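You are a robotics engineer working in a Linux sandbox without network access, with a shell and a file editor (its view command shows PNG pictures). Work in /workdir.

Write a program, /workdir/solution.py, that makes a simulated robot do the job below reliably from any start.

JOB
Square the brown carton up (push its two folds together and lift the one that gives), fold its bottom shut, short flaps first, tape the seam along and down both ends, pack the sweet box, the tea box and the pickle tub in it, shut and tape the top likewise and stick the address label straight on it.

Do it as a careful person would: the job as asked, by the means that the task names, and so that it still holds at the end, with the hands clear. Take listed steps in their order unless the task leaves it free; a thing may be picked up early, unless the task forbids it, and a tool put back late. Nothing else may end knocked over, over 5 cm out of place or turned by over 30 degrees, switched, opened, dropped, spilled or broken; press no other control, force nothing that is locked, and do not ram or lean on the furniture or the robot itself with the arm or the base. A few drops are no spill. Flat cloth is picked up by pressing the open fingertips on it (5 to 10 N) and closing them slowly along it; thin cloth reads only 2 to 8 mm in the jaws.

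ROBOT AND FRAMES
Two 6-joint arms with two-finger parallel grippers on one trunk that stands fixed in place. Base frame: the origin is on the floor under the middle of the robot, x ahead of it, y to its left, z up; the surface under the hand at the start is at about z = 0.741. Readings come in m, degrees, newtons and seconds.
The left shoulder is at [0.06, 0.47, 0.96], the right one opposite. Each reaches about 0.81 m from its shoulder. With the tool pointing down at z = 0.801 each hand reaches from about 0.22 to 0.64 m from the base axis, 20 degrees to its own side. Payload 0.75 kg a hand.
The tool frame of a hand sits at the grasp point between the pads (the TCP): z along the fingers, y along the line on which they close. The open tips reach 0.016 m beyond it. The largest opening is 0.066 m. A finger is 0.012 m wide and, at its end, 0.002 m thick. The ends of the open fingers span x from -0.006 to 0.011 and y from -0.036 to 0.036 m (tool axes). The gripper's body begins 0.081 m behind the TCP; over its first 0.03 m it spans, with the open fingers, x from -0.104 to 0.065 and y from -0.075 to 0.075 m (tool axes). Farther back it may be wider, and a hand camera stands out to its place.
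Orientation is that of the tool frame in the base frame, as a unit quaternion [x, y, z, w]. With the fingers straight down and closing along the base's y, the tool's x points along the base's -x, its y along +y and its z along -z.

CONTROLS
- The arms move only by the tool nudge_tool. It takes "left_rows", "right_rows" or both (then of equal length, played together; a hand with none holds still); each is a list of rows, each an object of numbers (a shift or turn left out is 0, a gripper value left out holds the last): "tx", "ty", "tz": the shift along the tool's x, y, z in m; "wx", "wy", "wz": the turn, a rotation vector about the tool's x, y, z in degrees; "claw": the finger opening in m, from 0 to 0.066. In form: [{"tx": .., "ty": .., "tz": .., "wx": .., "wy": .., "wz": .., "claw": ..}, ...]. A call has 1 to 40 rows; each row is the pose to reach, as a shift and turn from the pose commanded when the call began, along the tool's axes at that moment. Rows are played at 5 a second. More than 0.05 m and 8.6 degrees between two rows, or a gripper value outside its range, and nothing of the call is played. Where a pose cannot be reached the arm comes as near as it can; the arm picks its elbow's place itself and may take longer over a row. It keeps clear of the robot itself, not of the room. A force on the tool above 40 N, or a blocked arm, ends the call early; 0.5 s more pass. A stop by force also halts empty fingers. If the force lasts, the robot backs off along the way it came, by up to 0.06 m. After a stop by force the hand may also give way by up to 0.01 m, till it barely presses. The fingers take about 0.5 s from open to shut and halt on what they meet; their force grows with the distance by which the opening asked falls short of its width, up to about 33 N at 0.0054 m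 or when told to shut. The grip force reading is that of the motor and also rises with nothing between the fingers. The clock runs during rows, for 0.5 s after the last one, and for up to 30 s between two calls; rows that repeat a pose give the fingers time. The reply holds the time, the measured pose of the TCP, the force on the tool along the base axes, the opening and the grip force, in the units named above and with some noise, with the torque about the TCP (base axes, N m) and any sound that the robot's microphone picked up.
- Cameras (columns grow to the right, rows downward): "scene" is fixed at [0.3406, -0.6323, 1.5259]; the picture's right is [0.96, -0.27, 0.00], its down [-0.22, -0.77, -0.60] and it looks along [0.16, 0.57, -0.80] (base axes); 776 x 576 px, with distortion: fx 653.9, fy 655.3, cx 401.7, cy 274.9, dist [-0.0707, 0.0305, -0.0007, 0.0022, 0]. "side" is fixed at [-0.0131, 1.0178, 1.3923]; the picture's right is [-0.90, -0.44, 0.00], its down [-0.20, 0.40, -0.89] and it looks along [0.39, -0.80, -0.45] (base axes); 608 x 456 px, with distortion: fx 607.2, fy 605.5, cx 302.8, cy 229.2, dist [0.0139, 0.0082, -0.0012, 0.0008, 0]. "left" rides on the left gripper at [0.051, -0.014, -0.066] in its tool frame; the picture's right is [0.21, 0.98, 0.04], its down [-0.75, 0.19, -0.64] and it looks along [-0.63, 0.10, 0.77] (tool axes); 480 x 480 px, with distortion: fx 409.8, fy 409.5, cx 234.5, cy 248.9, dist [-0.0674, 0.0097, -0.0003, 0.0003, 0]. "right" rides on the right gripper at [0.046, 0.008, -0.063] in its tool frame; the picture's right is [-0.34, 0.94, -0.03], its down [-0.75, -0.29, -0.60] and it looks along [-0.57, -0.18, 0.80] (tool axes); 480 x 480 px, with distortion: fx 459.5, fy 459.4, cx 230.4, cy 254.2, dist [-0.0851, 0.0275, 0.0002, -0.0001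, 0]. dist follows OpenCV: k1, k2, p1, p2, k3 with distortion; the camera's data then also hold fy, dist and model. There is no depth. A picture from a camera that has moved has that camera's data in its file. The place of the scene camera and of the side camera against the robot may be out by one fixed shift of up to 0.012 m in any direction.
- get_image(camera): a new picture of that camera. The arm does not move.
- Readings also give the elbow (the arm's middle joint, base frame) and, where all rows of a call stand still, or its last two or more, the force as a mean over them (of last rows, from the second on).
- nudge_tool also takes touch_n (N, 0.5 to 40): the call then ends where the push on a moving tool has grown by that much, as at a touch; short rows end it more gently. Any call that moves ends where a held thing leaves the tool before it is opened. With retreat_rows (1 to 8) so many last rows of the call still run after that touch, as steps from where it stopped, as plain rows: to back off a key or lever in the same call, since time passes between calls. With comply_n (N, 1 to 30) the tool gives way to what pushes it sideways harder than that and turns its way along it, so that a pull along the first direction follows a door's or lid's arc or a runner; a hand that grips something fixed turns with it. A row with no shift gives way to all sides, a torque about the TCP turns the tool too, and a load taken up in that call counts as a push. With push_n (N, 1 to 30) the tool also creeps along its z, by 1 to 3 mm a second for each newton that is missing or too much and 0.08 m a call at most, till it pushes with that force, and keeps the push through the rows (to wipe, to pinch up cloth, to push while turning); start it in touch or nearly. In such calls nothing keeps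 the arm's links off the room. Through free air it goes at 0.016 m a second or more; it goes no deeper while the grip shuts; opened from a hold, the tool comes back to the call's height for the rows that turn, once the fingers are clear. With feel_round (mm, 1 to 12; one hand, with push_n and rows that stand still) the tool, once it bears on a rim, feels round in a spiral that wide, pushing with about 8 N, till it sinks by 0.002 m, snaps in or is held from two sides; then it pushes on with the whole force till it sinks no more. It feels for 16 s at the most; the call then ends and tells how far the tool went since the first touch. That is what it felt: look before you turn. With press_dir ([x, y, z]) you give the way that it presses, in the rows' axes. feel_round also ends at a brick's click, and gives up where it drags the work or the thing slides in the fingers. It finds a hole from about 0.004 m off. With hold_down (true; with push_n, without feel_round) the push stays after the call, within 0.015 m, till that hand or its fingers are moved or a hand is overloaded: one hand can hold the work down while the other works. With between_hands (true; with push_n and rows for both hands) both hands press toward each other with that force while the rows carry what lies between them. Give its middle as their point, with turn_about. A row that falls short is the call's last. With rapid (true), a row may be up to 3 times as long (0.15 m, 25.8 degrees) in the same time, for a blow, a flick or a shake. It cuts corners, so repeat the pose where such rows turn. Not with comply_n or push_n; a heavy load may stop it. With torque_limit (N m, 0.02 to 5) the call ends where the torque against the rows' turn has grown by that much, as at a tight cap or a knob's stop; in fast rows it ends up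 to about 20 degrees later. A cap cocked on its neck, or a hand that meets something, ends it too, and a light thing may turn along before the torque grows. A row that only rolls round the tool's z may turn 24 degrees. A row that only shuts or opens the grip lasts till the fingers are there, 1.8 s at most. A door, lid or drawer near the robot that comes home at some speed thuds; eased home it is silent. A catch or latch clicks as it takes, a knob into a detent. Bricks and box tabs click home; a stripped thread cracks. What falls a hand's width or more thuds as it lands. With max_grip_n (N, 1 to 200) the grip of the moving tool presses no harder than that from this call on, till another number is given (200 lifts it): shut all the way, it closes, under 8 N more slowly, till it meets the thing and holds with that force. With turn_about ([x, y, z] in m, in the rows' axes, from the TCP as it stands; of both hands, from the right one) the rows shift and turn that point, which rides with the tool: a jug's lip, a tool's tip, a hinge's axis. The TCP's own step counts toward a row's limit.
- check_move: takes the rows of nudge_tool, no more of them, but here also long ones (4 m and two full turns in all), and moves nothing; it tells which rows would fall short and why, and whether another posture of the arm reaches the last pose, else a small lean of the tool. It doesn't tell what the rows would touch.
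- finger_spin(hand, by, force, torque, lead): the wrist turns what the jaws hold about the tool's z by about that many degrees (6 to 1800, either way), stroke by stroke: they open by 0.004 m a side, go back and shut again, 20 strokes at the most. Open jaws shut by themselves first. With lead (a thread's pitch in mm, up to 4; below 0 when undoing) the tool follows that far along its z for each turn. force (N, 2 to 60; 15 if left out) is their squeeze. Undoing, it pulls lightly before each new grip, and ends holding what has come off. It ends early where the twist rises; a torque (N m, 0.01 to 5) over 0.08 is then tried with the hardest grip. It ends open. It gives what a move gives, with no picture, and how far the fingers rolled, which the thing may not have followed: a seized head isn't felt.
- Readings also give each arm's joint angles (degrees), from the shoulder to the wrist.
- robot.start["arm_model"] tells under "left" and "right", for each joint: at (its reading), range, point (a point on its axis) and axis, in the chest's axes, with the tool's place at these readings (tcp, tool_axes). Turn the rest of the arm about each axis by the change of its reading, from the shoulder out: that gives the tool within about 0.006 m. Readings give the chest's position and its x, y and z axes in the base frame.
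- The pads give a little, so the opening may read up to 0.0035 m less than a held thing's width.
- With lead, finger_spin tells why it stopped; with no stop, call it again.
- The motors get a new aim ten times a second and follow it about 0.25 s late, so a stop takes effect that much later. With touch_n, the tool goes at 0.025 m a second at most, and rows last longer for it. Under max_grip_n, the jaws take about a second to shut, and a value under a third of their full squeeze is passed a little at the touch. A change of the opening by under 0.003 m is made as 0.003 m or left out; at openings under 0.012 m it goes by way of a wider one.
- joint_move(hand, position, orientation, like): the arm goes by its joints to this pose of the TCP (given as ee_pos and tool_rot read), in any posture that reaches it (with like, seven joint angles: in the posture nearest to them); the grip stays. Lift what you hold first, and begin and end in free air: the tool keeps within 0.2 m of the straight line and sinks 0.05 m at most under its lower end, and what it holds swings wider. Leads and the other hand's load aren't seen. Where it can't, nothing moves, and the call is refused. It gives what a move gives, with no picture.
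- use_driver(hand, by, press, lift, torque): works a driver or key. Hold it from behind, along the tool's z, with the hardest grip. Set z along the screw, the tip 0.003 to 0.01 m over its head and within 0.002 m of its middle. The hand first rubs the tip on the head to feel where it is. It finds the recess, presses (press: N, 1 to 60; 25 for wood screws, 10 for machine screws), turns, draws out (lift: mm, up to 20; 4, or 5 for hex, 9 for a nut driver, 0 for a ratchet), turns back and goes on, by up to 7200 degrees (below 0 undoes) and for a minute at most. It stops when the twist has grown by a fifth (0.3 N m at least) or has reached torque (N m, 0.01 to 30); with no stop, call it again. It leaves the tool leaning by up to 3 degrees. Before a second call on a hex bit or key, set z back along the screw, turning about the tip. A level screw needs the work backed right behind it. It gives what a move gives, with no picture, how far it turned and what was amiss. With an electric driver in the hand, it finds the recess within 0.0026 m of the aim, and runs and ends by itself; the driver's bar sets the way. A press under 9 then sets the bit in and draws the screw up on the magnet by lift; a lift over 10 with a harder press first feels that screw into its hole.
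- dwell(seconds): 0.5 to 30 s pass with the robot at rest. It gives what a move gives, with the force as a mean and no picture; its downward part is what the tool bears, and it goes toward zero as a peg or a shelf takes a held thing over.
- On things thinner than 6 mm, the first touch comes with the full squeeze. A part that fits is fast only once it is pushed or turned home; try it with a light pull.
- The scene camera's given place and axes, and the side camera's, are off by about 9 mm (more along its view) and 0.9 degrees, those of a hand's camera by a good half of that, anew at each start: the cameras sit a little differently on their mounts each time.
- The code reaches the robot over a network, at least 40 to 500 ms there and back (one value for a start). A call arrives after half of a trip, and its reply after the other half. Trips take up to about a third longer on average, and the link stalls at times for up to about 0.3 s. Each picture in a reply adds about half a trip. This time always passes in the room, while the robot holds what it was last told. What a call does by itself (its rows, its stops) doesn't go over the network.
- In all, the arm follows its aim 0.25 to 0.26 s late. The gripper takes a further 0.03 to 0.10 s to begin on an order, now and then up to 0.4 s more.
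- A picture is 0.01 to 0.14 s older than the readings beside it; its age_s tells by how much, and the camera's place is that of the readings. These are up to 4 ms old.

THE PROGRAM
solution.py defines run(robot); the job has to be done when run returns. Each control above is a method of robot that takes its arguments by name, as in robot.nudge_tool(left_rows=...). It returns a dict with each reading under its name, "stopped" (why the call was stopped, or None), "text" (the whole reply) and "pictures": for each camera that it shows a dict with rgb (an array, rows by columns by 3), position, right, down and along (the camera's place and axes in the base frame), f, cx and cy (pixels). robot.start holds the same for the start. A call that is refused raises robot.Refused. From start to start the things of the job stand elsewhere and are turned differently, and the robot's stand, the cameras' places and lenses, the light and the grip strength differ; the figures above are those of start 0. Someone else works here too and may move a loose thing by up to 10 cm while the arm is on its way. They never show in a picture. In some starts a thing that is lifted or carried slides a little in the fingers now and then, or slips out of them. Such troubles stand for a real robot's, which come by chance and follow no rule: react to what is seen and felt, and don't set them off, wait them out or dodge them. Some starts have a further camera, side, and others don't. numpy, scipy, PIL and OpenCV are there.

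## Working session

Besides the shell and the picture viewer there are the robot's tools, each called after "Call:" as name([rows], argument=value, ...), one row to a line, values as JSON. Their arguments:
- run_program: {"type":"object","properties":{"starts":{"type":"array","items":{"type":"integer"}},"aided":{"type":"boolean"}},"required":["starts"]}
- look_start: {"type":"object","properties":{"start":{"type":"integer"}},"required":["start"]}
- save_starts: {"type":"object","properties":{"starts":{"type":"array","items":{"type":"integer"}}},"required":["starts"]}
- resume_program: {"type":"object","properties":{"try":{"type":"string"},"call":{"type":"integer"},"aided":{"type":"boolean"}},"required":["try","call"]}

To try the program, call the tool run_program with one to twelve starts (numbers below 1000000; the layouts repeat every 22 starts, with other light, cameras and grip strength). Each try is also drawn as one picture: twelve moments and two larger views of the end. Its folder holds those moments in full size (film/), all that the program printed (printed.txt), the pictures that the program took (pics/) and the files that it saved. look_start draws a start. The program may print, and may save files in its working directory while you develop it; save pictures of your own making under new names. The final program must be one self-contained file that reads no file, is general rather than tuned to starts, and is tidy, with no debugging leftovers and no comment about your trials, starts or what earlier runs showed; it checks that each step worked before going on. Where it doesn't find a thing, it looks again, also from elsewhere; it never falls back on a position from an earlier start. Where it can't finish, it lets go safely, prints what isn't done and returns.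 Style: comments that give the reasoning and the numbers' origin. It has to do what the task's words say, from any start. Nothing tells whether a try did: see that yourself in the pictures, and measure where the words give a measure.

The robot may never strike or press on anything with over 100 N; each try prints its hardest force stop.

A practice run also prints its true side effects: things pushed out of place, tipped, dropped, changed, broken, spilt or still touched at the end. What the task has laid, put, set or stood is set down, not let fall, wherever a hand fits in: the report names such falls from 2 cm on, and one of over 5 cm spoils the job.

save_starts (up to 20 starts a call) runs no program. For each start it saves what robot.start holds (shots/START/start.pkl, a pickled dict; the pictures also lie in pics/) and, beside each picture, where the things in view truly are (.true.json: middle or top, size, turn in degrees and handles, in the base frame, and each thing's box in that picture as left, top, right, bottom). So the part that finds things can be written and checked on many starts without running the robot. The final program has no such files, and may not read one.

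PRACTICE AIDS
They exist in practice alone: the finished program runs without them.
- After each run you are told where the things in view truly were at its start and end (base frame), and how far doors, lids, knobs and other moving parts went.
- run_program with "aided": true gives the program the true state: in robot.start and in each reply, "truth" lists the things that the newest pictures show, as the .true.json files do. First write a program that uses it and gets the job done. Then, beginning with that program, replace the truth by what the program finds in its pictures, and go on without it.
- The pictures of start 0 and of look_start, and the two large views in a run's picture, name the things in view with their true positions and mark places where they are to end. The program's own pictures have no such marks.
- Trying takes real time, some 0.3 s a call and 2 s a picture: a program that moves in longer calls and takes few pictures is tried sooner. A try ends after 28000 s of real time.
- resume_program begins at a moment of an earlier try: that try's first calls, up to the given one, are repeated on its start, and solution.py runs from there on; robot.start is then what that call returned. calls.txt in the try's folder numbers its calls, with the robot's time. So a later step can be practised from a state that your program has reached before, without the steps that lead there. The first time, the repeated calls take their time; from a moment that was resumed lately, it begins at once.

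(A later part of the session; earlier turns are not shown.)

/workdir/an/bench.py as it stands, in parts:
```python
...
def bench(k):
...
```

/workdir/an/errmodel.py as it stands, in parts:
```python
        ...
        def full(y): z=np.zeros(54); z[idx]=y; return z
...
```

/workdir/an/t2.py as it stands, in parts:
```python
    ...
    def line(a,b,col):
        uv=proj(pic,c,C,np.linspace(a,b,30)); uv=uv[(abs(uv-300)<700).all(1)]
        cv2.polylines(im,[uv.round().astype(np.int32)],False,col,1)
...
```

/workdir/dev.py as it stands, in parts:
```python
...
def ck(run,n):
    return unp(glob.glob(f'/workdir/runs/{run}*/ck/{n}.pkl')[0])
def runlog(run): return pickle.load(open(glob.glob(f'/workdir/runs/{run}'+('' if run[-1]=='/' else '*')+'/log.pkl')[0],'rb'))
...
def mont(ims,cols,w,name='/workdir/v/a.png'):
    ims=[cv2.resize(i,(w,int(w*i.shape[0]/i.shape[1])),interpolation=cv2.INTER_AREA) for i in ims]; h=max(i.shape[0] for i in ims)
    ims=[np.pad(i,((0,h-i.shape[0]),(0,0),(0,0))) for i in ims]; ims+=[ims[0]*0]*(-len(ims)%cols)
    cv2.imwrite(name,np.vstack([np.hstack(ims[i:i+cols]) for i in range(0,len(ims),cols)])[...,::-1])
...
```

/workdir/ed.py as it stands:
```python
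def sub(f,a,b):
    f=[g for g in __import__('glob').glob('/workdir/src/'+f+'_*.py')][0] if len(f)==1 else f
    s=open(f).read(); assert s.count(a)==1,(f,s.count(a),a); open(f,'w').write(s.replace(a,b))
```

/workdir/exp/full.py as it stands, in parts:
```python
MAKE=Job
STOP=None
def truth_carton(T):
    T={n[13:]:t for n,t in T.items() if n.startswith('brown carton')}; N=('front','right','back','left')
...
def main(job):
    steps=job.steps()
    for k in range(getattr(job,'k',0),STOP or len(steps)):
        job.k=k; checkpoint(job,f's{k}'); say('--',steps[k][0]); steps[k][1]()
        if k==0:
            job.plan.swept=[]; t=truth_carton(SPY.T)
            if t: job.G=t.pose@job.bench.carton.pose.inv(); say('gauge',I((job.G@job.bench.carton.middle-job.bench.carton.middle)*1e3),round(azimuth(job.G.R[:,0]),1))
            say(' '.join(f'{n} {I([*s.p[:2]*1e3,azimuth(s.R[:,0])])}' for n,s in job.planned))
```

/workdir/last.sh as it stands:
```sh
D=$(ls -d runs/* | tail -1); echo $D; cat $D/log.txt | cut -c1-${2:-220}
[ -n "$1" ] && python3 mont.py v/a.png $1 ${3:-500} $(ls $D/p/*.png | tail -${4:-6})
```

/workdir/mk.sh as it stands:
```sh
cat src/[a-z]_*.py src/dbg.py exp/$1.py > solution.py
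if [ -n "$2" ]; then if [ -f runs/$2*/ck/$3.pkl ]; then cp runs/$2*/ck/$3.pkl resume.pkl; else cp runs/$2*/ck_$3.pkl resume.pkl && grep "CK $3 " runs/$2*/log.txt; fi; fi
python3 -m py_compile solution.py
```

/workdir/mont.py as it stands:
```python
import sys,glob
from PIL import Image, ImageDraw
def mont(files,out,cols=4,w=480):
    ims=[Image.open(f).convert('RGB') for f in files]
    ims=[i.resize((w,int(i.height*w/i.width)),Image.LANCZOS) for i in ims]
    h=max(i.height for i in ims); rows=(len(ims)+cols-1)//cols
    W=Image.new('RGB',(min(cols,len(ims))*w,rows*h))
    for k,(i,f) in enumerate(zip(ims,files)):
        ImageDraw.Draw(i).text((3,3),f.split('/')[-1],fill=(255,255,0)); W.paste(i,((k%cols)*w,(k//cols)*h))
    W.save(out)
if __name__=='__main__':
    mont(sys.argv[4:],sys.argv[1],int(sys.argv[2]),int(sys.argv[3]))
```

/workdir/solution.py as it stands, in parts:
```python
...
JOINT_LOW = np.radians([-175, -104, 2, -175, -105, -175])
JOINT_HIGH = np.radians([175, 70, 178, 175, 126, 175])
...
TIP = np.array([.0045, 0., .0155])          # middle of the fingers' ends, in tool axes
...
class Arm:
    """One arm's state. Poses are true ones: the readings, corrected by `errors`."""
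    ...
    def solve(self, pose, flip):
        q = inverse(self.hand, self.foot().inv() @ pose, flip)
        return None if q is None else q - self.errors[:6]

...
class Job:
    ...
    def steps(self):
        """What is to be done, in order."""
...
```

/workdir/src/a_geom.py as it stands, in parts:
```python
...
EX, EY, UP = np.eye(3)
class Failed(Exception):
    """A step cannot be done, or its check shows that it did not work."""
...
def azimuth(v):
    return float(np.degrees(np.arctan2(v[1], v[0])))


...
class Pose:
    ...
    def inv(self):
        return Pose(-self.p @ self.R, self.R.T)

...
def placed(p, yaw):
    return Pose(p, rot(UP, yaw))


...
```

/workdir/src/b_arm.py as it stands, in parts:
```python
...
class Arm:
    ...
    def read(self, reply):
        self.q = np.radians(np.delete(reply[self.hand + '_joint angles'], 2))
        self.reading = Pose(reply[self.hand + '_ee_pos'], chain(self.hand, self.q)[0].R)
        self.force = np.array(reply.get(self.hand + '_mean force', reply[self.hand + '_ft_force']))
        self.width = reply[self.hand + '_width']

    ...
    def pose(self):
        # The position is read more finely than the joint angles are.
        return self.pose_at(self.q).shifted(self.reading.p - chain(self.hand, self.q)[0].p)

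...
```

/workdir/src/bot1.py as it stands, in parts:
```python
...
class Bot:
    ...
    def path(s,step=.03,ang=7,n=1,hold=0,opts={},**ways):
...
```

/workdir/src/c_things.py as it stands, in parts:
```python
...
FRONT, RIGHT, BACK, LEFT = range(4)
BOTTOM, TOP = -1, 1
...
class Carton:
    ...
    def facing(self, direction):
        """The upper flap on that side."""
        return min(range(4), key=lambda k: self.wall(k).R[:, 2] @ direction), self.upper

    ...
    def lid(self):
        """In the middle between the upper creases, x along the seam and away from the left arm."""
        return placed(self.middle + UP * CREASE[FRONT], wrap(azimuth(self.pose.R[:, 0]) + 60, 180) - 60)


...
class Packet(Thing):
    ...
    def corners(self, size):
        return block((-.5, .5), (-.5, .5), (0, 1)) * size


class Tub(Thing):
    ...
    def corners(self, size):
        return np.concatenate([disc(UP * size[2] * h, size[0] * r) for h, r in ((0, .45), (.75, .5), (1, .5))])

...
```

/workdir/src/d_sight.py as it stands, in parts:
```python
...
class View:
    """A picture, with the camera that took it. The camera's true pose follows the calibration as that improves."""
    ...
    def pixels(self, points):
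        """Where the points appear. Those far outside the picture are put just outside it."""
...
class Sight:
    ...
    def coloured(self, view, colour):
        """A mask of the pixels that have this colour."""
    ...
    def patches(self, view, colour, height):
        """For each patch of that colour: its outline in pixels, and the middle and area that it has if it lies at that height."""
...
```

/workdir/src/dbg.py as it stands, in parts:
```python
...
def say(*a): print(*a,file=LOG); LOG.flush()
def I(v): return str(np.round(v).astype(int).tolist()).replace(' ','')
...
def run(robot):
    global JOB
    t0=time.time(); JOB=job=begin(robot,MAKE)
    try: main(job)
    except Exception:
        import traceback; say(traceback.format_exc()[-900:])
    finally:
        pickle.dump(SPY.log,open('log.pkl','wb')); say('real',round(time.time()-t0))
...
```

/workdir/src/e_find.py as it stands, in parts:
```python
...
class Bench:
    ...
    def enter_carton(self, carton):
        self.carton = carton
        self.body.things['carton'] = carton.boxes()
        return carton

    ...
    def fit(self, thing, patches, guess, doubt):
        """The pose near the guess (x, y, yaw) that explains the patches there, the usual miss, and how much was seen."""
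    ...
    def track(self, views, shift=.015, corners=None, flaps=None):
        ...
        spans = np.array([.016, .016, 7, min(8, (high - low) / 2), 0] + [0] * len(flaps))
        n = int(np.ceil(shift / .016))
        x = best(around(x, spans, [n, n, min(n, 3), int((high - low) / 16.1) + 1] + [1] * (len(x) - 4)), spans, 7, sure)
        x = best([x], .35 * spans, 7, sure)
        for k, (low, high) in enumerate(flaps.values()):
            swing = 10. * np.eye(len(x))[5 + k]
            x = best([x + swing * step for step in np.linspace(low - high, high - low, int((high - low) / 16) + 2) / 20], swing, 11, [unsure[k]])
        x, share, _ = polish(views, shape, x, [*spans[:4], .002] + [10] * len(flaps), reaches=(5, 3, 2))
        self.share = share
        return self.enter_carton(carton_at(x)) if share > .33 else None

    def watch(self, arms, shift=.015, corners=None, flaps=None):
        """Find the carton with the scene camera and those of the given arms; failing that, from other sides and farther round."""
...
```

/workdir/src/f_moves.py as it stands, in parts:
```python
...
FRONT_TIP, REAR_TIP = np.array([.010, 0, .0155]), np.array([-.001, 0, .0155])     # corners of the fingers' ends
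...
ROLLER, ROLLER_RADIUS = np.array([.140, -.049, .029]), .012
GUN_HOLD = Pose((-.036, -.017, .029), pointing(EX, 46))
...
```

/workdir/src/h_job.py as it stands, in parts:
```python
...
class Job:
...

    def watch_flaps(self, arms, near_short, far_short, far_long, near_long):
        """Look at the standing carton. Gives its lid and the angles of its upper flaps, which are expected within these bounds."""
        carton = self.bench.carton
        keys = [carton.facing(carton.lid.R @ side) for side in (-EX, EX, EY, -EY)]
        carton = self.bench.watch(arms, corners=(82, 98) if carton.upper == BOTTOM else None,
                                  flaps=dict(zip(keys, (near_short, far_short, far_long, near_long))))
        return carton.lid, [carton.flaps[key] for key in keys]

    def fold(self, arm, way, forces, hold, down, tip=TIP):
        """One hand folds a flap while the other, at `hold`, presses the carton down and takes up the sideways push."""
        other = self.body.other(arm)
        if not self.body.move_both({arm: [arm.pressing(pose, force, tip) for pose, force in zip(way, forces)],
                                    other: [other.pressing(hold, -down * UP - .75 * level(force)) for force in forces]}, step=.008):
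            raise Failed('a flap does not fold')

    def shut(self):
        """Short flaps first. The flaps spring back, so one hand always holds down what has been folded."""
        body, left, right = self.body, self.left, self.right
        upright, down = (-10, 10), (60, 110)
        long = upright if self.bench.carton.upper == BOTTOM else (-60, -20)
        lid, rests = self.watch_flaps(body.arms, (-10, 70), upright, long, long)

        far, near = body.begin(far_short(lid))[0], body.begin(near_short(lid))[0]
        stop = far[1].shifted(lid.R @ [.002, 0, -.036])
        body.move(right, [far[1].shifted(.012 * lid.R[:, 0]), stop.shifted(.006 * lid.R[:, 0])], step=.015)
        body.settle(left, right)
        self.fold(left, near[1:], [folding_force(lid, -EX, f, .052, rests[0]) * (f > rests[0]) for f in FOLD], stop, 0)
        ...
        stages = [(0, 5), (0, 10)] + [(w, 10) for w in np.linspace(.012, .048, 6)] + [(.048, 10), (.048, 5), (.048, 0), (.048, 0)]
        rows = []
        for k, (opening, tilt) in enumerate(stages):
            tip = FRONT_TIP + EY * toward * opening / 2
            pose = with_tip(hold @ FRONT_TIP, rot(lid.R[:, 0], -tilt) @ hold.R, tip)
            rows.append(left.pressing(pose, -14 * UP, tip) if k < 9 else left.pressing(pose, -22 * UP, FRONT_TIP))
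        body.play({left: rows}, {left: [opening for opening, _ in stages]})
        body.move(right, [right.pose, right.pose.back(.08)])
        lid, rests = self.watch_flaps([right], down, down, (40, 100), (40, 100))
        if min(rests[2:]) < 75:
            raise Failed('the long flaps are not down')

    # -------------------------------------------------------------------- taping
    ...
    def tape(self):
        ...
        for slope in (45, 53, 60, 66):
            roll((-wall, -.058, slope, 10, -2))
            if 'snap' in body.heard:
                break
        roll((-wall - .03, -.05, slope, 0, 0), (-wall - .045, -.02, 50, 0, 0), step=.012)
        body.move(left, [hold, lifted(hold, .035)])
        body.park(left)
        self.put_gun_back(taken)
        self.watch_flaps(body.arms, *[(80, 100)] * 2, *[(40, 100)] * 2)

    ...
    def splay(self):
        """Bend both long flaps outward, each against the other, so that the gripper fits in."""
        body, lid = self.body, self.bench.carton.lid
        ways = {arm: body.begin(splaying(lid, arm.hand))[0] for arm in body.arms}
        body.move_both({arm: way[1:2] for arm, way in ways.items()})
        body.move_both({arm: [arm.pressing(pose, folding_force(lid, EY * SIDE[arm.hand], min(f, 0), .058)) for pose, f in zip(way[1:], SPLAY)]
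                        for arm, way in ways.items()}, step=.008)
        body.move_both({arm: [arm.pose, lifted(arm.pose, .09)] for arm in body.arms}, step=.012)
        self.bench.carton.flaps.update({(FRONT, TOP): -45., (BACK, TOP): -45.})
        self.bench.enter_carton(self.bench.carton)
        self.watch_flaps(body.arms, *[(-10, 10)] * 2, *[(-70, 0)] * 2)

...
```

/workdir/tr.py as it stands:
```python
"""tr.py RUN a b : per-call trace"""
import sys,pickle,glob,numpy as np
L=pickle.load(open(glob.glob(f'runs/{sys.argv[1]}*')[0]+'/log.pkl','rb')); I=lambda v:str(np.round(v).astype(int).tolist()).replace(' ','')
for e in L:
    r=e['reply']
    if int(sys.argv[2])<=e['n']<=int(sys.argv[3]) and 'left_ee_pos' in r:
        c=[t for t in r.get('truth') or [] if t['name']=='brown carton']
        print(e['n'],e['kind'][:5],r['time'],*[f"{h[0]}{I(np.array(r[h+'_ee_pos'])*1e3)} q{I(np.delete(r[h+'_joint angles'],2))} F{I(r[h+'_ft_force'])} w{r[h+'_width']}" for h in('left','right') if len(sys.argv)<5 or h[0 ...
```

```bash
cd /workdir
python3 - <<'EOF'
from ed import sub
s=open('src/h_job.py').read(); a=s.index('    def watch_flaps'); b=s.index('    def fold')
s=s[:a]+'''    def watch_flaps(self, arms, *angles):
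        """Look at the standing carton. Gives its lid and the angles of its upper flaps: near and far short, far and near long.

        Each angle is given as a number where it is known, and else as the bounds within which to measure it.
        """
        carton = self.bench.carton
        angles = {carton.facing(carton.lid.R @ side): angle for side, angle in zip((-EX, EX, EY, -EY), angles)}
        carton.flaps.update({key: np.mean(angle) for key, angle in angles.items()})
        self.bench.enter_carton(carton)
        loose = carton.upper == BOTTOM and any(np.ptp(angle) for angle in angles.values())
        carton = self.bench.watch(arms, corners=(80, 96) if loose else (90, 90), flaps={key: a for key, a in angles.items() if np.ptp(a)})
        return carton.lid, [carton.flaps[key] for key in angles]

'''+s[b:]
open('src/h_job.py','w').write(s)
sub('h',"upright, down = (-10, 10), (60, 110)","upright, down = (-10, 10), 90")
sub('h',"""        lid, rests = self.watch_flaps([right], down, down, (40, 100), (40, 100))
        if min(rests[2:]) < 75:
            raise Failed('the long flaps are not down')
""","""        lid, _ = self.watch_flaps([right], down, down, down, down)
        tips = np.array([lid.inv() @ left.pose @ (FRONT_TIP + EY * side * left.width / 2) for side in (-1, 1)])
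        if tips[:, 1].min() > -.004 or tips[:, 1].max() < .004 or np.abs(tips[:, 2]).max() > .012:
            raise Failed('the left hand does not hold both long flaps down')
""")
sub('h',"self.watch_flaps(body.arms, *[(80, 100)] * 2, *[(40, 100)] * 2)","self.bench.watch(body.arms)")
sub('h',"""        self.bench.carton.flaps.update({(FRONT, TOP): -45., (BACK, TOP): -45.})
        self.bench.enter_carton(self.bench.carton)
        self.watch_flaps(body.arms, *[(-10, 10)] * 2, *[(-70, 0)] * 2)""","""        self.watch_flaps(body.arms, 0, 0, (-70, -10), (-70, -10))""")
sub('e',"""        self.share = share
""","""        x[5:] = [np.clip(angle, *bounds) for angle, bounds in zip(x[5:], flaps.values())]
        self.share = share
""")
EOF
sh mk.sh full 055 s5; ./py an/dry.py 0 -c
```

```text
== CK s5 #139 t=247.0
0 FAIL 5 shutting the bottom Failed('the left hand does not hold both long flaps down') shut ["raise Failed('the left hand does not hold both long flaps down')"]
```

```bash
cd /workdir && cat > an/dry_stubs.py <<'EOF'
_pressing=Arm.pressing
def pressing(self,pose,force,at=TIP):
    q=self.solve(_pressing(self,pose,force,at),self.flipped)
    if q is None or (q<JOINT_LOW).any() or (q>JOINT_HIGH).any(): raise Failed('pressing out of reach')
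    return pose
Arm.pressing=pressing
EOF
python3 - <<'EOF'
from ed import sub
sub('exp/full.py',"    steps=job.steps()\n","    steps=job.steps(); exec(PRE,globals(),dict(job=job,body=job.body,bench=job.bench,left=job.left,right=job.right))\n")
sub('exp/full.py',"STOP=None\n","STOP=None; PRE=''\n")
sub('mk.sh',"if [ -n \"$2\" ]","[ -n \"$4\" ] && echo \"PRE='''$4'''\" >> solution.py\nif [ -n \"$2\" ]")
sub('src/dbg.py',"import traceback; say(traceback.format_exc()[-900:])","import traceback,sys; e=sys.exc_info(); tb=traceback.extract_tb(e[2]); say('EXC',SPY.n,repr(e[1]),'>'.join(x.name for x in tb[2:]),'|',[x.line[:150] for x in tb if x.name in Job.__dict__][-1:],'' if isinstance(e[1],Failed) else tb[-1].line)")
EOF
sh mk.sh full 055 178 "job.k=6; job.watch_flaps([right],90,90,90,90)"; ./py an/dry.py 0 -c
```

```text
0 OK 0 45 50 68 19 80 88 47 28 31 31 31 15 84 89 56 | t=761 n=335 cpu=6
```

Call:
resume_program(try="055_start0", call=178, aided=true)

```text
start 0: the program ran to its end; ended at 455 s after 81 calls; force stops 0; side effects: parcel left is still touched; picture: runs/056_start0/film.png
truly, at the start (base frame, m): brown carton middle [0.477, -0.1, 0.743], turned -93.0 degrees; sweet box middle [0.367, 0.255, 0.76], turned -28.0 degrees; brown carton inside top [0.432, -0.098, 0.82], turned -93.0 degrees; tea box middle [0.37, 0.083, 0.762], turned 177.0 degrees; pickle tub middle [0.48, 0.294, 0.761], turned -135.0 degrees; address label middle [0.605, 0.148, 0.816], turned -93.0 degrees; brown carton left bottom flap middle [0.394, -0.066, 0.75], turned to 0.0 degrees (shut 90.0, open 0.0); brown carton front bottom flap middle [0.388, -0.096, 0.743], turned to 0.0 degrees (shut 90.0, open 0.0); brown carton back bottom flap middle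 [0.38, -0.245, 0.752], turned to 0.0 degrees (shut 90.0, open 0.0); brown carton left wall middle [0.478, -0.07, 0.75], turned to 2.0 degrees (shut 90.0, open 0.0); brown carton right bottom flap middle [0.383, -0.276, 0.746], turned to -0.0 degrees (shut 90.0, open 0.0); brown carton back wall middle [0.469, -0.25, 0.752], turned to 178.0 degrees (shut 90.0, open 0.0); brown carton right wall middle [0.467, -0.28, 0.746], turned to 2.0 degrees (shut 90.0, open 0.0); brown carton left top flap middle [0.563, -0.075, 0.75], turned to 0.0 degrees (shut 90.0, open 0.0); brown carton front top flap middle [0.566, -0.105, 0.743], turned to 0.0 degrees (shut 90.0, open 0.0); brown carton back top flap middle [0.558, -0.255, 0.752], turned to 0.0 degrees (shut 90.0, open 0.0)
truly, at the end (base frame, m): brown carton middle [0.278, -0.011, 0.868], turned 0.0 degrees; sweet box middle [0.608, 0.319, 0.76], turned 165.0 degrees; brown carton inside top [0.268, 0.066, 0.91], turned 0.0 degrees; tea box middle [0.383, 0.329, 0.762], turned -134.0 degrees; pickle tub middle [0.48, 0.294, 0.761], turned -135.0 degrees; address label middle [0.605, 0.148, 0.816], turned -93.0 degrees; brown carton right bottom flap middle [0.337, 0.068, 0.929], turned to 88.7 degrees (shut 90.0, open 0.0); brown carton back bottom flap middle [0.268, 0.113, 0.94], turned to 52.0 degrees (shut 90.0, open 0.0); brown carton front bottom flap middle [0.261, 0.02, 0.939], turned to 53.0 degrees (shut 90.0, open 0.0); brown carton right wall middle [0.385, 0.066, 0.891], turned to 87.4 degrees (shut 90.0, open 0.0); brown carton back wall middle [0.284, 0.142, 0.867], turned to 92.6 degrees (shut 90.0, open 0.0); brown carton left bottom flap middle [0.203, 0.064, 0.899], turned to 88.8 degrees (shut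 90.0, open 0.0); brown carton right top flap middle [0.403, 0.065, 0.808], turned to 1.2 degrees (shut 90.0, open 0.0)
truly, parts that move: brown carton left bottom flap turns from 90 (shut) to 0 (open) degrees: 0 at the start, 0 to 117.1 on the way, 88.8 at the end; brown carton front bottom flap turns from 90 (shut) to 0 (open) degrees: 0 at the start, -2.3 to 90.4 on the way, 53 at the end; brown carton back bottom flap turns from 90 (shut) to 0 (open) degrees: 0 at the start, -26.4 to 91.6 on the way, 52 at the end; brown carton left wall turns from 90 (shut) to 0 (open) degrees: 2 at the start, 2 to 135 on the way, 87.4 at the end; brown carton right bottom flap turns from 90 (shut) to 0 (open) degrees: -0 at the start, -0 to 112.1 on the way, 88.7 at the end; brown carton back wall turns from 90 (shut) to 0 (open) degrees: 178 at the start, 45 to 178 on the way, 92.6 at the end; brown carton right wall turns from 90 (shut) to 0 (open) degrees: 2 at the start, 2 to 135 on the way, 87.4 at the end; brown carton left top flap turns from 90 (shut) to 0 (open) degrees: 0 at the start, -4.3 to 0.2 on the way, 0.2 at the end
```

```bash
cd /workdir && sh last.sh
```

```text
runs/056_start0
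track #181 v2 0s share 0.50 moved [2,1,-5] -0 corner 90 flaps [] | ERR [0,1,-2] -0.0 true corner 90 tilt 0 flaps []
== CK s6 #181 t=327.8
-- taping the bottom
spot #183 tape gun False
spot #185 tape gun False
spot #187 tape gun False
spot #189 tape gun False
spot #191 tape gun False
spot #193 tape gun False
spot #195 tape gun True
confirm #198 tape gun True ERR [2,0] -0
REFUSED joint_move it found no way there; nothing moved
TEXT 209 ['heard: rip, rip']
TEXT 212 ['heard: rip']
TEXT 214 ['heard: snap']
REFUSED joint_move it found no way there; nothing moved
REFUSED joint_move it found no way there; nothing moved
REFUSED joint_move it found no way there; nothing moved
REFUSED joint_move it found no way there; nothing moved
track #244 v3 0s share 0.17 | ERR [163,-158,-2] -27.9 true corner 87 tilt 13 flaps []
track #249 v3 1s share 0.16 | ERR [163,-158,-2] -27.9 true corner 87 tilt 13 flaps []
track #254 v3 3s share 0.11 | ERR [163,-158,-2] -27.8 true corner 87 tilt 13 flaps []
EXC 254 Failed('the carton is not to be seen as it should be') tape>watch | ['self.bench.watch(body.arms)'] 
real 164
```

```bash
cd /workdir && ./py an/calls.py 056 199 238 gun| cut -c1-150; D=runs/056_start0; python3 mont.py v/a.png 4 420 $D/p/183* $D/p/185* $D/p/198* $D/p/244* $(ls $D/film/* | tail -4)
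```

```text
199 n r9 [454,-522,760] F[-4,0,3] w40 C[408,-162,868] y-27 t90 w90 [90,90,90,90] gun[469,-493,770] y21 t0  
200 n r2 [454,-521,760] F[-3,0,0] w40 C[408,-162,868] y-27 t90 w90 [90,90,90,90] gun[469,-493,770] y21 t0  
201 n r4 [454,-521,760] F[-1,-1,0] w22 C[408,-162,868] y-27 t90 w90 [90,90,90,90] gun[470,-494,770] y22 t0  
202 n r6 [435,-525,820] F[4,-1,-9] w22 C[408,-163,868] y-27 t90 w90 [90,90,90,90] gun[450,-499,830] y22 t1  
203 j r0 [484,-606,944] F[0,-1,-7] w22 C[408,-163,868] y-27 t90 w90 [90,90,90,90] gun[501,-585,960] y5 t17  
204 j r0 [617,-394,1090] F[-7,0,-6] w22 C[408,-163,868] y-27 t90 w90 [90,90,90,90] gun[602,-376,1071] y94 t76  
205 j r0 [602,-212,1159] F[0,0,-4] w22 C[408,-163,868] y-27 t90 w90 [90,90,90,90] gun[615,-223,1137] y46 t98  
206 j r0 [622,-179,1027] F[0,0,-2] w22 C[408,-163,868] y-27 t90 w90 [90,90,90,90] gun[629,-191,1003] y145 t91  
207 n r2 [623,-178,1023] F[2,0,0] w22 C[408,-163,868] y-27 t90 w90 [90,90,90,90] gun[631,-190,999] y144 t91  
208 n r14 [599,-160,1016] F[5,-3,-6] w23 C[407,-163,868] y-27 t90 w90 [90,90,90,90] gun[609,-173,992] y144 t91  
209 n r10 [597,-158,1063] F[-7,-7,-8] w23 C[407,-163,868] y-27 t90 w90 [90,90,90,90] gun[608,-171,1039] y131 t92 rip, rip 
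210 n r10 [564,-152,1071] F[12,3,-1] w22 C[407,-163,868] y-27 t90 w90 [90,90,90,90] gun[578,-167,1051] y-21 t91  
211 n r12 [529,-151,1078] F[19,-2,-2] w23 C[399,-168,871] y-28 t90 w90 [90,90,90,90] gun[546,-168,1061] y-27 t90  
212 n l11 [327,-47,989] F[3,-8,0] w48 C[330,-129,868] y-24 t90 w87 [89,89,53,52] gun[508,-126,1051] y6 t93 rip 
213 j l0 [306,447,1142] F[2,-2,3] w48 C[330,-129,868] y-24 t90 w87 [89,89,53,52] gun[508,-126,1051] y6 t93  
214 n r31 [338,-33,1072] F[6,1,0] w22 C[275,-67,874] y1 t93 w88 [89,89,53,52] gun[360,-49,1059] y-14 t97 snap 
215 j l0 [464,-50,952] F[-10,8,-2] w48 C[275,-67,874] y1 t93 w? [89,89,53,52] gun[360,-49,1059] y-14 t97  
216 n l11 [459,-41,866] F[1,-2,2] w48 C[275,-67,874] y1 t93 w? [89,89,53,52] gun[360,-49,1059] y-14 t97  
217 n r23 [259,18,1022] F[6,-5,0] w22 C[276,-60,872] y3 t92 w87 [89,89,77,52] gun[281,0,1030] y-21 t96  
218 n r16 [267,20,983] F[2,-2,18] w23 C[280,-55,867] y2 t90 w87 [90,90,90,53] gun[289,1,993] y-21 t100  
219 n r11 [298,-3,1010] F[5,6,3] w23 C[282,-60,868] y2 t90 w88 [90,89,88,53] gun[323,-21,1009] y-18 t101  
220 n r5 [317,-17,1015] F[4,6,2] w23 C[282,-60,868] y2 t90 w88 [90,89,84,53] gun[341,-35,1010] y-17 t101  
221 n r5 [332,-28,1016] F[5,5,0] w23 C[282,-60,868] y2 t90 w88 [89,89,80,53] gun[356,-46,1007] y-16 t100  
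222 n r4 [345,-38,1016] F[4,4,-3] w23 C[282,-60,868] y2 t90 w88 [89,89,75,52] gun[368,-55,1004] y-15 t100  
223 n r13 [287,0,1056] F[12,-12,4] w23 C[271,-51,889] y4 t89 w87 [89,89,74,52] gun[311,-19,1053] y-21 t99  
224 n l6 [465,-49,951] F[-4,3,-2] w48 C[271,-52,888] y4 t88 w87 [89,89,74,52] gun[311,-19,1053] y-21 t99  
225 j l0 [305,447,1142] F[3,-2,3] w48 C[271,-51,888] y4 t88 w87 [89,89,74,52] gun[311,-19,1053] y-21 t99  
226 j r0 [326,-129,1322] F[2,6,-1] w22 C[278,-11,868] y0 t91 w? [?,89,53,52] gun[354,-141,1328] y1 t112  
227 j r0 [443,-164,1270] F[-4,-3,-8] w22 C[278,-11,868] y0 t91 w? [?,89,53,52] gun[469,-175,1255] y14 t131  
228 j r0 [568,-316,1286] F[-6,-2,-7] w22 C[278,-11,868] y0 t91 w? [?,89,?,52] gun[589,-317,1261] y28 t147  
229 j r0 [406,-902,1236] F[0,0,-2] w22 C[278,-11,868] y0 t91 w? [?,89,?,52] gun[436,-915,1225] y-43 t92  
230 j r0 [490,-764,944] F[0,1,-2] w22 C[278,-11,868] y0 t91 w? [?,89,?,52] gun[518,-746,930] y-6 t54  
231 j r0 [473,-642,856] F[1,0,0] w22 C[278,-11,868] y0 t91 w? [?,89,?,52] gun[497,-615,851] y11 t29  
232 j r0 [435,-529,823] F[1,-1,-1] w22 C[278,-11,868] y0 t91 w? [?,89,?,52] gun[457,-500,830] y20 t6  
233 n r5 [456,-522,776] F[-3,1,1] w22 C[278,-11,868] y0 t91 w? [?,89,?,52] gun[478,-494,783] y21 t5  
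234 n r2 [457,-521,774] F[1,-1,-1] w22 C[278,-11,868] y0 t91 w? [?,89,?,52] gun[479,-493,782] y20 t5  
235 n r4 [455,-521,761] F[-4,-1,3] w22 C[278,-11,868] y0 t91 w? [?,89,?,52] gun[478,-493,771] y20 t1  
236 n r4 [455,-520,759] F[-3,1,2] w42 C[278,-11,868] y0 t91 w? [?,89,?,52] gun[478,-492,770] y20 t0  
237 n r6 [407,-533,861] F[4,-1,-3] w42 C[278,-11,868] y0 t91 w? [?,89,?,52] gun[478,-492,770] y20 t0  
238 n l4 [305,449,1142] F[2,0,2] w66 C[278,-11,868] y0 t91 w? [?,89,?,52] gun[478,-492,770] y20 t0  
```

View /workdir/v/a.png

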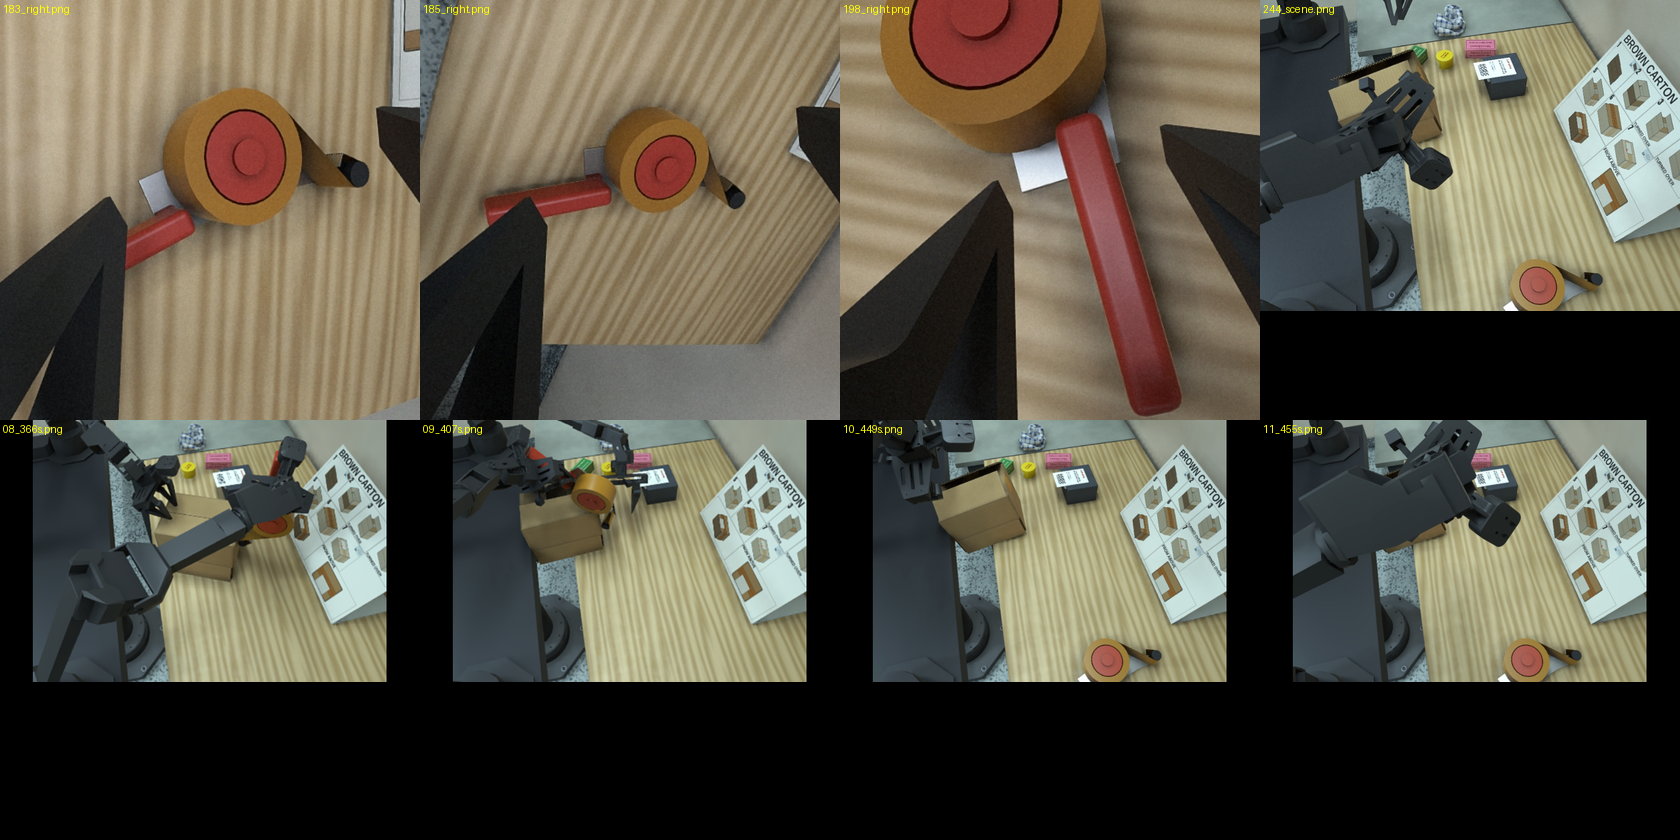

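```bash
cd /workdir; cat > an/roller.py <<'EOF'
"""roller in lid axes: ./py an/roller.py RUN a b"""
from dev import *
run,a,b=sys.argv[1],int(sys.argv[2]),int(sys.argv[3]); L={e['n']:e for e in runlog(run)}
for n in range(a,b+1):
    if L[n]['kind']=='get_image' or 'right_rows' not in L[n]['kw']: continue
    _,_,job=ck(run,n); lid=job.bench.carton.lid; R=job.right; g=R.pose@GUN_HOLD.inv(); ga=R.aim@GUN_HOLD.inv(); T={t['name']:t for t in L[n]['reply'].get('truth') or []}
    sl=lambda g:round(np.degrees(np.arctan2(*((lid.R.T@g.R[:,0])[[2,0]]*[-1,1]))))
    t=T.get('red tape gun'); c=T.get('brown carton')
    print(n,'roller',I(lid.inv()@g@ROLLER*1e3),sl(g),'aim',I(lid.inv()@ga@ROLLER*1e3),sl(ga),'F',I(lid.R.T@R.force),'true-pred',t and I(lid.R.T@(job.G.inv()@np.array(t['centre'])-g@[0,0,.029])*1e3),c and I(np.array(c['centre'])*1e3),L[n]['reply'].get('heard') or '')
EOF
./py an/roller.py 056 201 211
```

```text
201 roller [340,-273,-147] 0 aim [339,-272,-146] 0 F [-1,-1,0] true-pred [-1,1,1] [408,-162,868] 
202 roller [324,-285,-87] 0 aim [325,-288,-84] 0 F [4,1,-9] true-pred [-1,0,1] [408,-163,868] 
207 roller [139,2,-46] 100 aim [141,0,-46] 100 F [2,1,0] true-pred [-1,-1,-1] [408,-163,868] 
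208 roller [107,4,-51] 101 aim [76,18,-45] 103 F [6,0,-6] true-pred [2,-1,0] [407,-163,868] 
209 roller [106,8,-5] 101 aim [76,19,-5] 103 F [-3,-9,-8] true-pred [2,-1,0] [407,-163,868] rip, rip
210 roller [116,-8,-7] 86 aim [108,-5,-1] 86 F [9,8,-1] true-pred [0,-1,-1] [407,-163,868] 
211 roller [95,-22,-1] 82 aim [30,-3,-3] 86 F [18,7,-2] true-pred [2,0,1] [399,-168,871] 
```

```bash
cd /workdir && cat >> dev.py <<'EOF'
def job_view(run,n,L=None):
    """the Job as it was before picture n, and that picture's View"""
    L=L or {e['n']:e for e in runlog(run)}; m=n
    while not glob.glob(f'/workdir/runs/{run}*/ck/{m}.pkl'): m-=1
    job=ck(run,m)[2]; (c,p),=L[n]['reply']['pictures'].items(); v=View(p,job.body,getattr(job.body,c,None)); v.truth={t['name']:t for t in L[n]['reply'].get('truth') or []}
    return job,v
EOF
cat > an/t9.py <<'EOF'
from dev import *
L={e['n']:e for e in runlog('056')}; ims=[]
for n in (183,185,193,195,198):
    job,v=job_view('056',n,L); B=job.bench; g=B.gun; P=B.patches(g,[v]); t=job.G.inv()@placed((.468,-.494,.741),21)
    pose,miss,seen=B.fit(g,P,[*t.p[:2],21],(.1,.1,200)); print(n,[round(p[3]/g.area,2) for p in P],pose and (I((pose.p-t.p)*1e3),round(azimuth(pose.R[:,0]),1)),round(miss*1e3,1),round(seen,2))
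    im=v.rgb.copy(); im[B.sight.coloured(v,'red')]=(255,0,255)
    for x,y in v.pixels(t@g.corners(g.size)): cv2.circle(im,(int(x),int(y)),2,(0,255,0),-1)
    ims.append(im)
mont(ims,5,330)
EOF
./py an/t9.py
```

```text
183 [0.27, 1.0] ('[-1,-1,0]', 24.1) 0.1 0.57
185 [0.96, 0.99] ('[-4,3,0]', 20.9) 0.2 0.53
193 [1.0, 0.42] ('[-2,1,0]', 20.5) 0.1 0.53
195 [0.99, 0.75] ('[3,0,0]', 21.8) 1.7 1.0
198 [0.54, 0.6] ('[2,0,0]', 20.6) 0.7 0.5
```

View /workdir/v/a.png

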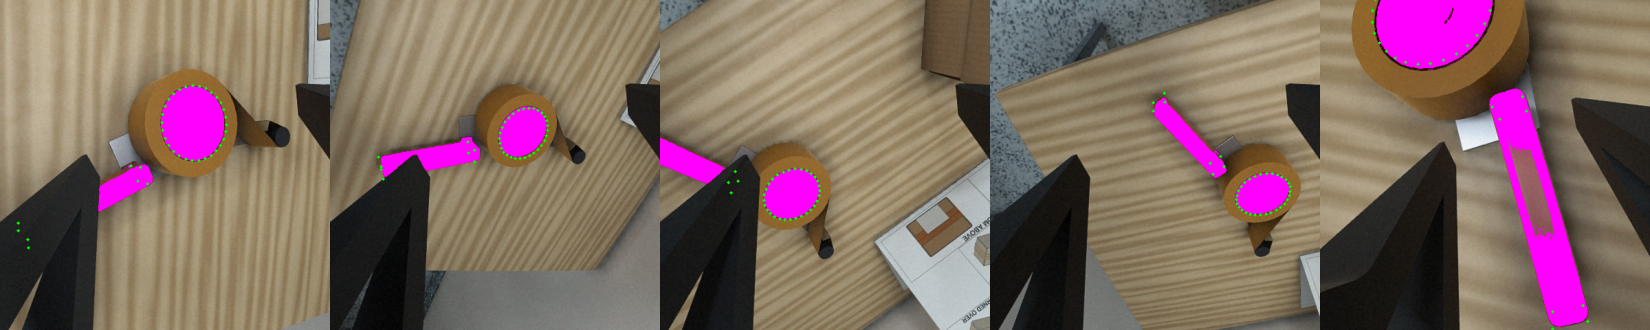

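```bash
cd /workdir
grep -l "snap\|def gun_at\|def roller" exp/*.py | tr '\n' ' '; for r in 034 035 036 038; do echo == $r; grep -v "CK\|real" runs/$r*/log.txt | cut -c1-150 | tail -9; done
```

```text
exp/base.py exp/e22.py exp/e23.py exp/e24.py exp/e25.py exp/e26.py exp/e27.py exp/e28.py exp/e29.py exp/e30.py exp/e31.py exp/e32.py == 034
gun in hand [-4,-2,-3] roller [115,-6,6] #142 r e[5,-6,-3] F[9,2,0] C[386,-158,868] y-30 t90 w91.0 [90,90,90,90]
TEXT 143 ['heard: rip']
gun in hand [-4,-2,-3] roller [90,-1,12] #143 l e[1,-18,54] F[-3,3,25] r e[1,0,4] F[8,4,0] C[386,-158,868] y-30 t90 w91.0 [90,90,90,90]
TEXT 144 ['heard: rip']
gun in hand [-4,-2,-2] roller [53,-1,13] #144 l e[1,-18,54] F[-3,4,26] r e[3,-1,5] F[6,6,2] C[386,-158,868] y-30 t90 w91.0 [90,90,90,90]
TEXT 145 ['heard: rip']
gun in hand [-4,-1,-2] roller [44,-11,16] #145 l e[0,-18,54] F[-5,5,25] r e[25,-22,7] F[13,2,1] C[385,-159,868] y-30 t90 w91.0 [90,90,90,90]
['sweet box', 'tea box', 'pickle tub', 'address label', 'red tape gun']
== 035
20 0 0.03670261800289154
TEXT 153 ['heard: rip, rip']
gun in hand [-3,-2,-3] roller [-4,-2,14] #153 r e[5,-3,18] F[5,3,6] C[387,-157,868] y-30 t90 w91.0 [90,90,90,90]
TEXT 154 ['heard: rip']
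gun in hand [-3,-2,-2] roller [-45,-3,14] #154 r e[4,-3,18] F[4,3,5] C[387,-156,868] y-30 t90 w91.0 [90,90,90,90]
TEXT 155 ['heard: rip']
gun in hand [-3,-1,-2] roller [-78,-4,12] #155 r e[8,-5,15] F[1,-4,5] C[387,-156,868] y-30 t90 w91.0 [90,90,90,90]
TEXT 156 ['heard: rip']
gun in hand [-3,-1,-1] roller [-109,-5,12] #156 r e[5,-3,15] F[0,-3,2] C[384,-154,871] y-30 t90 w91.0 [90,90,90,90]
== 036
gun in hand [-2,-2,-1] roller [-118,-7,2] #160 l e[5,-9,47] F[-8,9,21] r e[-5,0,2] F[-1,-7,-3] C[386,-158,868] y-30 t90 w91.0 [90,90,90,90]
gun in hand [-2,-2,-1] roller [-115,0,8] #161 l e[5,-9,47] F[-8,9,20] r e[-9,3,7] F[-1,-1,-2] C[386,-158,868] y-30 t90 w91.0 [90,90,90,90]
TEXT 162 ['heard: rip']
gun in hand [-2,-2,-1] roller [-117,-3,-29] #162 l e[5,-9,47] F[-9,9,22] r e[-11,3,2] F[-3,2,-1] C[386,-158,868] y-30 t90 w91.0 [90,90,90,90]
gun in hand [-2,-2,-1] roller [-117,-3,-65] #163 l e[5,-9,47] F[-8,8,22] r e[-11,3,3] F[-3,1,-1] C[386,-158,868] y-30 t90 w91.0 [90,90,90,90]
40 gun in hand [-1,-3,-2] roller [-114,-4,-66] #165 l e[5,-9,47] F[-8,9,20] r e[-9,3,-1] F[-3,9,-6] C[386,-158,868] y-30 t90 w91.0 [90,90,90,90]
50 gun in hand [-1,-3,-2] roller [-118,-2,-64] #166 l e[5,-9,47] F[-7,8,21] r e[-14,6,0] F[-2,9,-5] C[386,-158,868] y-30 t90 w91.0 [90,90,90,90]
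60 gun in hand [-1,-3,-1] roller [-128,0,-60] #167 l e[5,-9,47] F[-6,8,20] r e[-21,11,5] F[-5,10,-2] C[386,-158,868] y-30 t90 w91.0 [90,90,90,90]
70 gun in hand [-1,-3,-1] roller [-135,5,-54] #168 l e[5,-9,47] F[-7,7,21] r e[-26,15,12] F[-6,8,3] C[386,-158,868] y-30 t90 w91.0 [90,90,90,90]
== 038
slip [1,-5,-2][0,1,-7] roller [-122,2,-56] e32 #164 r e[-19,7,4] F[-5,3,-1] C[386,-158,868] y-30 t90 w91.0 [90,90,90,90]
TEXT 165 ['heard: snap']
slip [1,-6,-2][0,1,-8] roller [-125,0,-59] e52 #165 r e[-13,5,-2] F[-2,10,-6] C[386,-158,868] y-30 t90 w91.0 [90,90,90,90]
slip [1,-6,-2][0,1,-7] roller [-135,4,-51] e67 #166 r e[-14,8,4] F[-3,10,-2] C[386,-158,868] y-30 t90 w91.0 [90,90,90,90]
slip [1,-6,-1][0,0,-7] roller [-141,3,-52] e72 #167 r e[-19,11,11] F[-4,8,1] C[386,-158,868] y-30 t90 w91.0 [90,90,90,90]
slip [0,-5,-2][0,0,-7] roller [-143,7,-53] e72 #168 r e[-19,12,17] F[-6,6,7] C[386,-158,868] y-30 t90 w91.0 [90,90,90,90]
slip [1,-5,0][0,-2,-6] roller [-147,6,-58] e72 #169 r e[-23,16,21] F[-8,5,10] C[386,-158,868] y-30 t90 w91.0 [90,90,90,90]
slip [1,-5,-1][0,1,-7] roller [-165,0,-75] e72 #171 r e[-3,0,4] F[-1,-6,-3] C[386,-158,868] y-30 t90 w91.0 [90,90,90,90]
slip [1,-5,-1][0,0,-6] roller [-188,-4,-79] e72 #172 r e[1,-4,0] F[0,-7,-5] C[386,-158,868] y-30 t90 w91.0 [90,90,90,90]
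```

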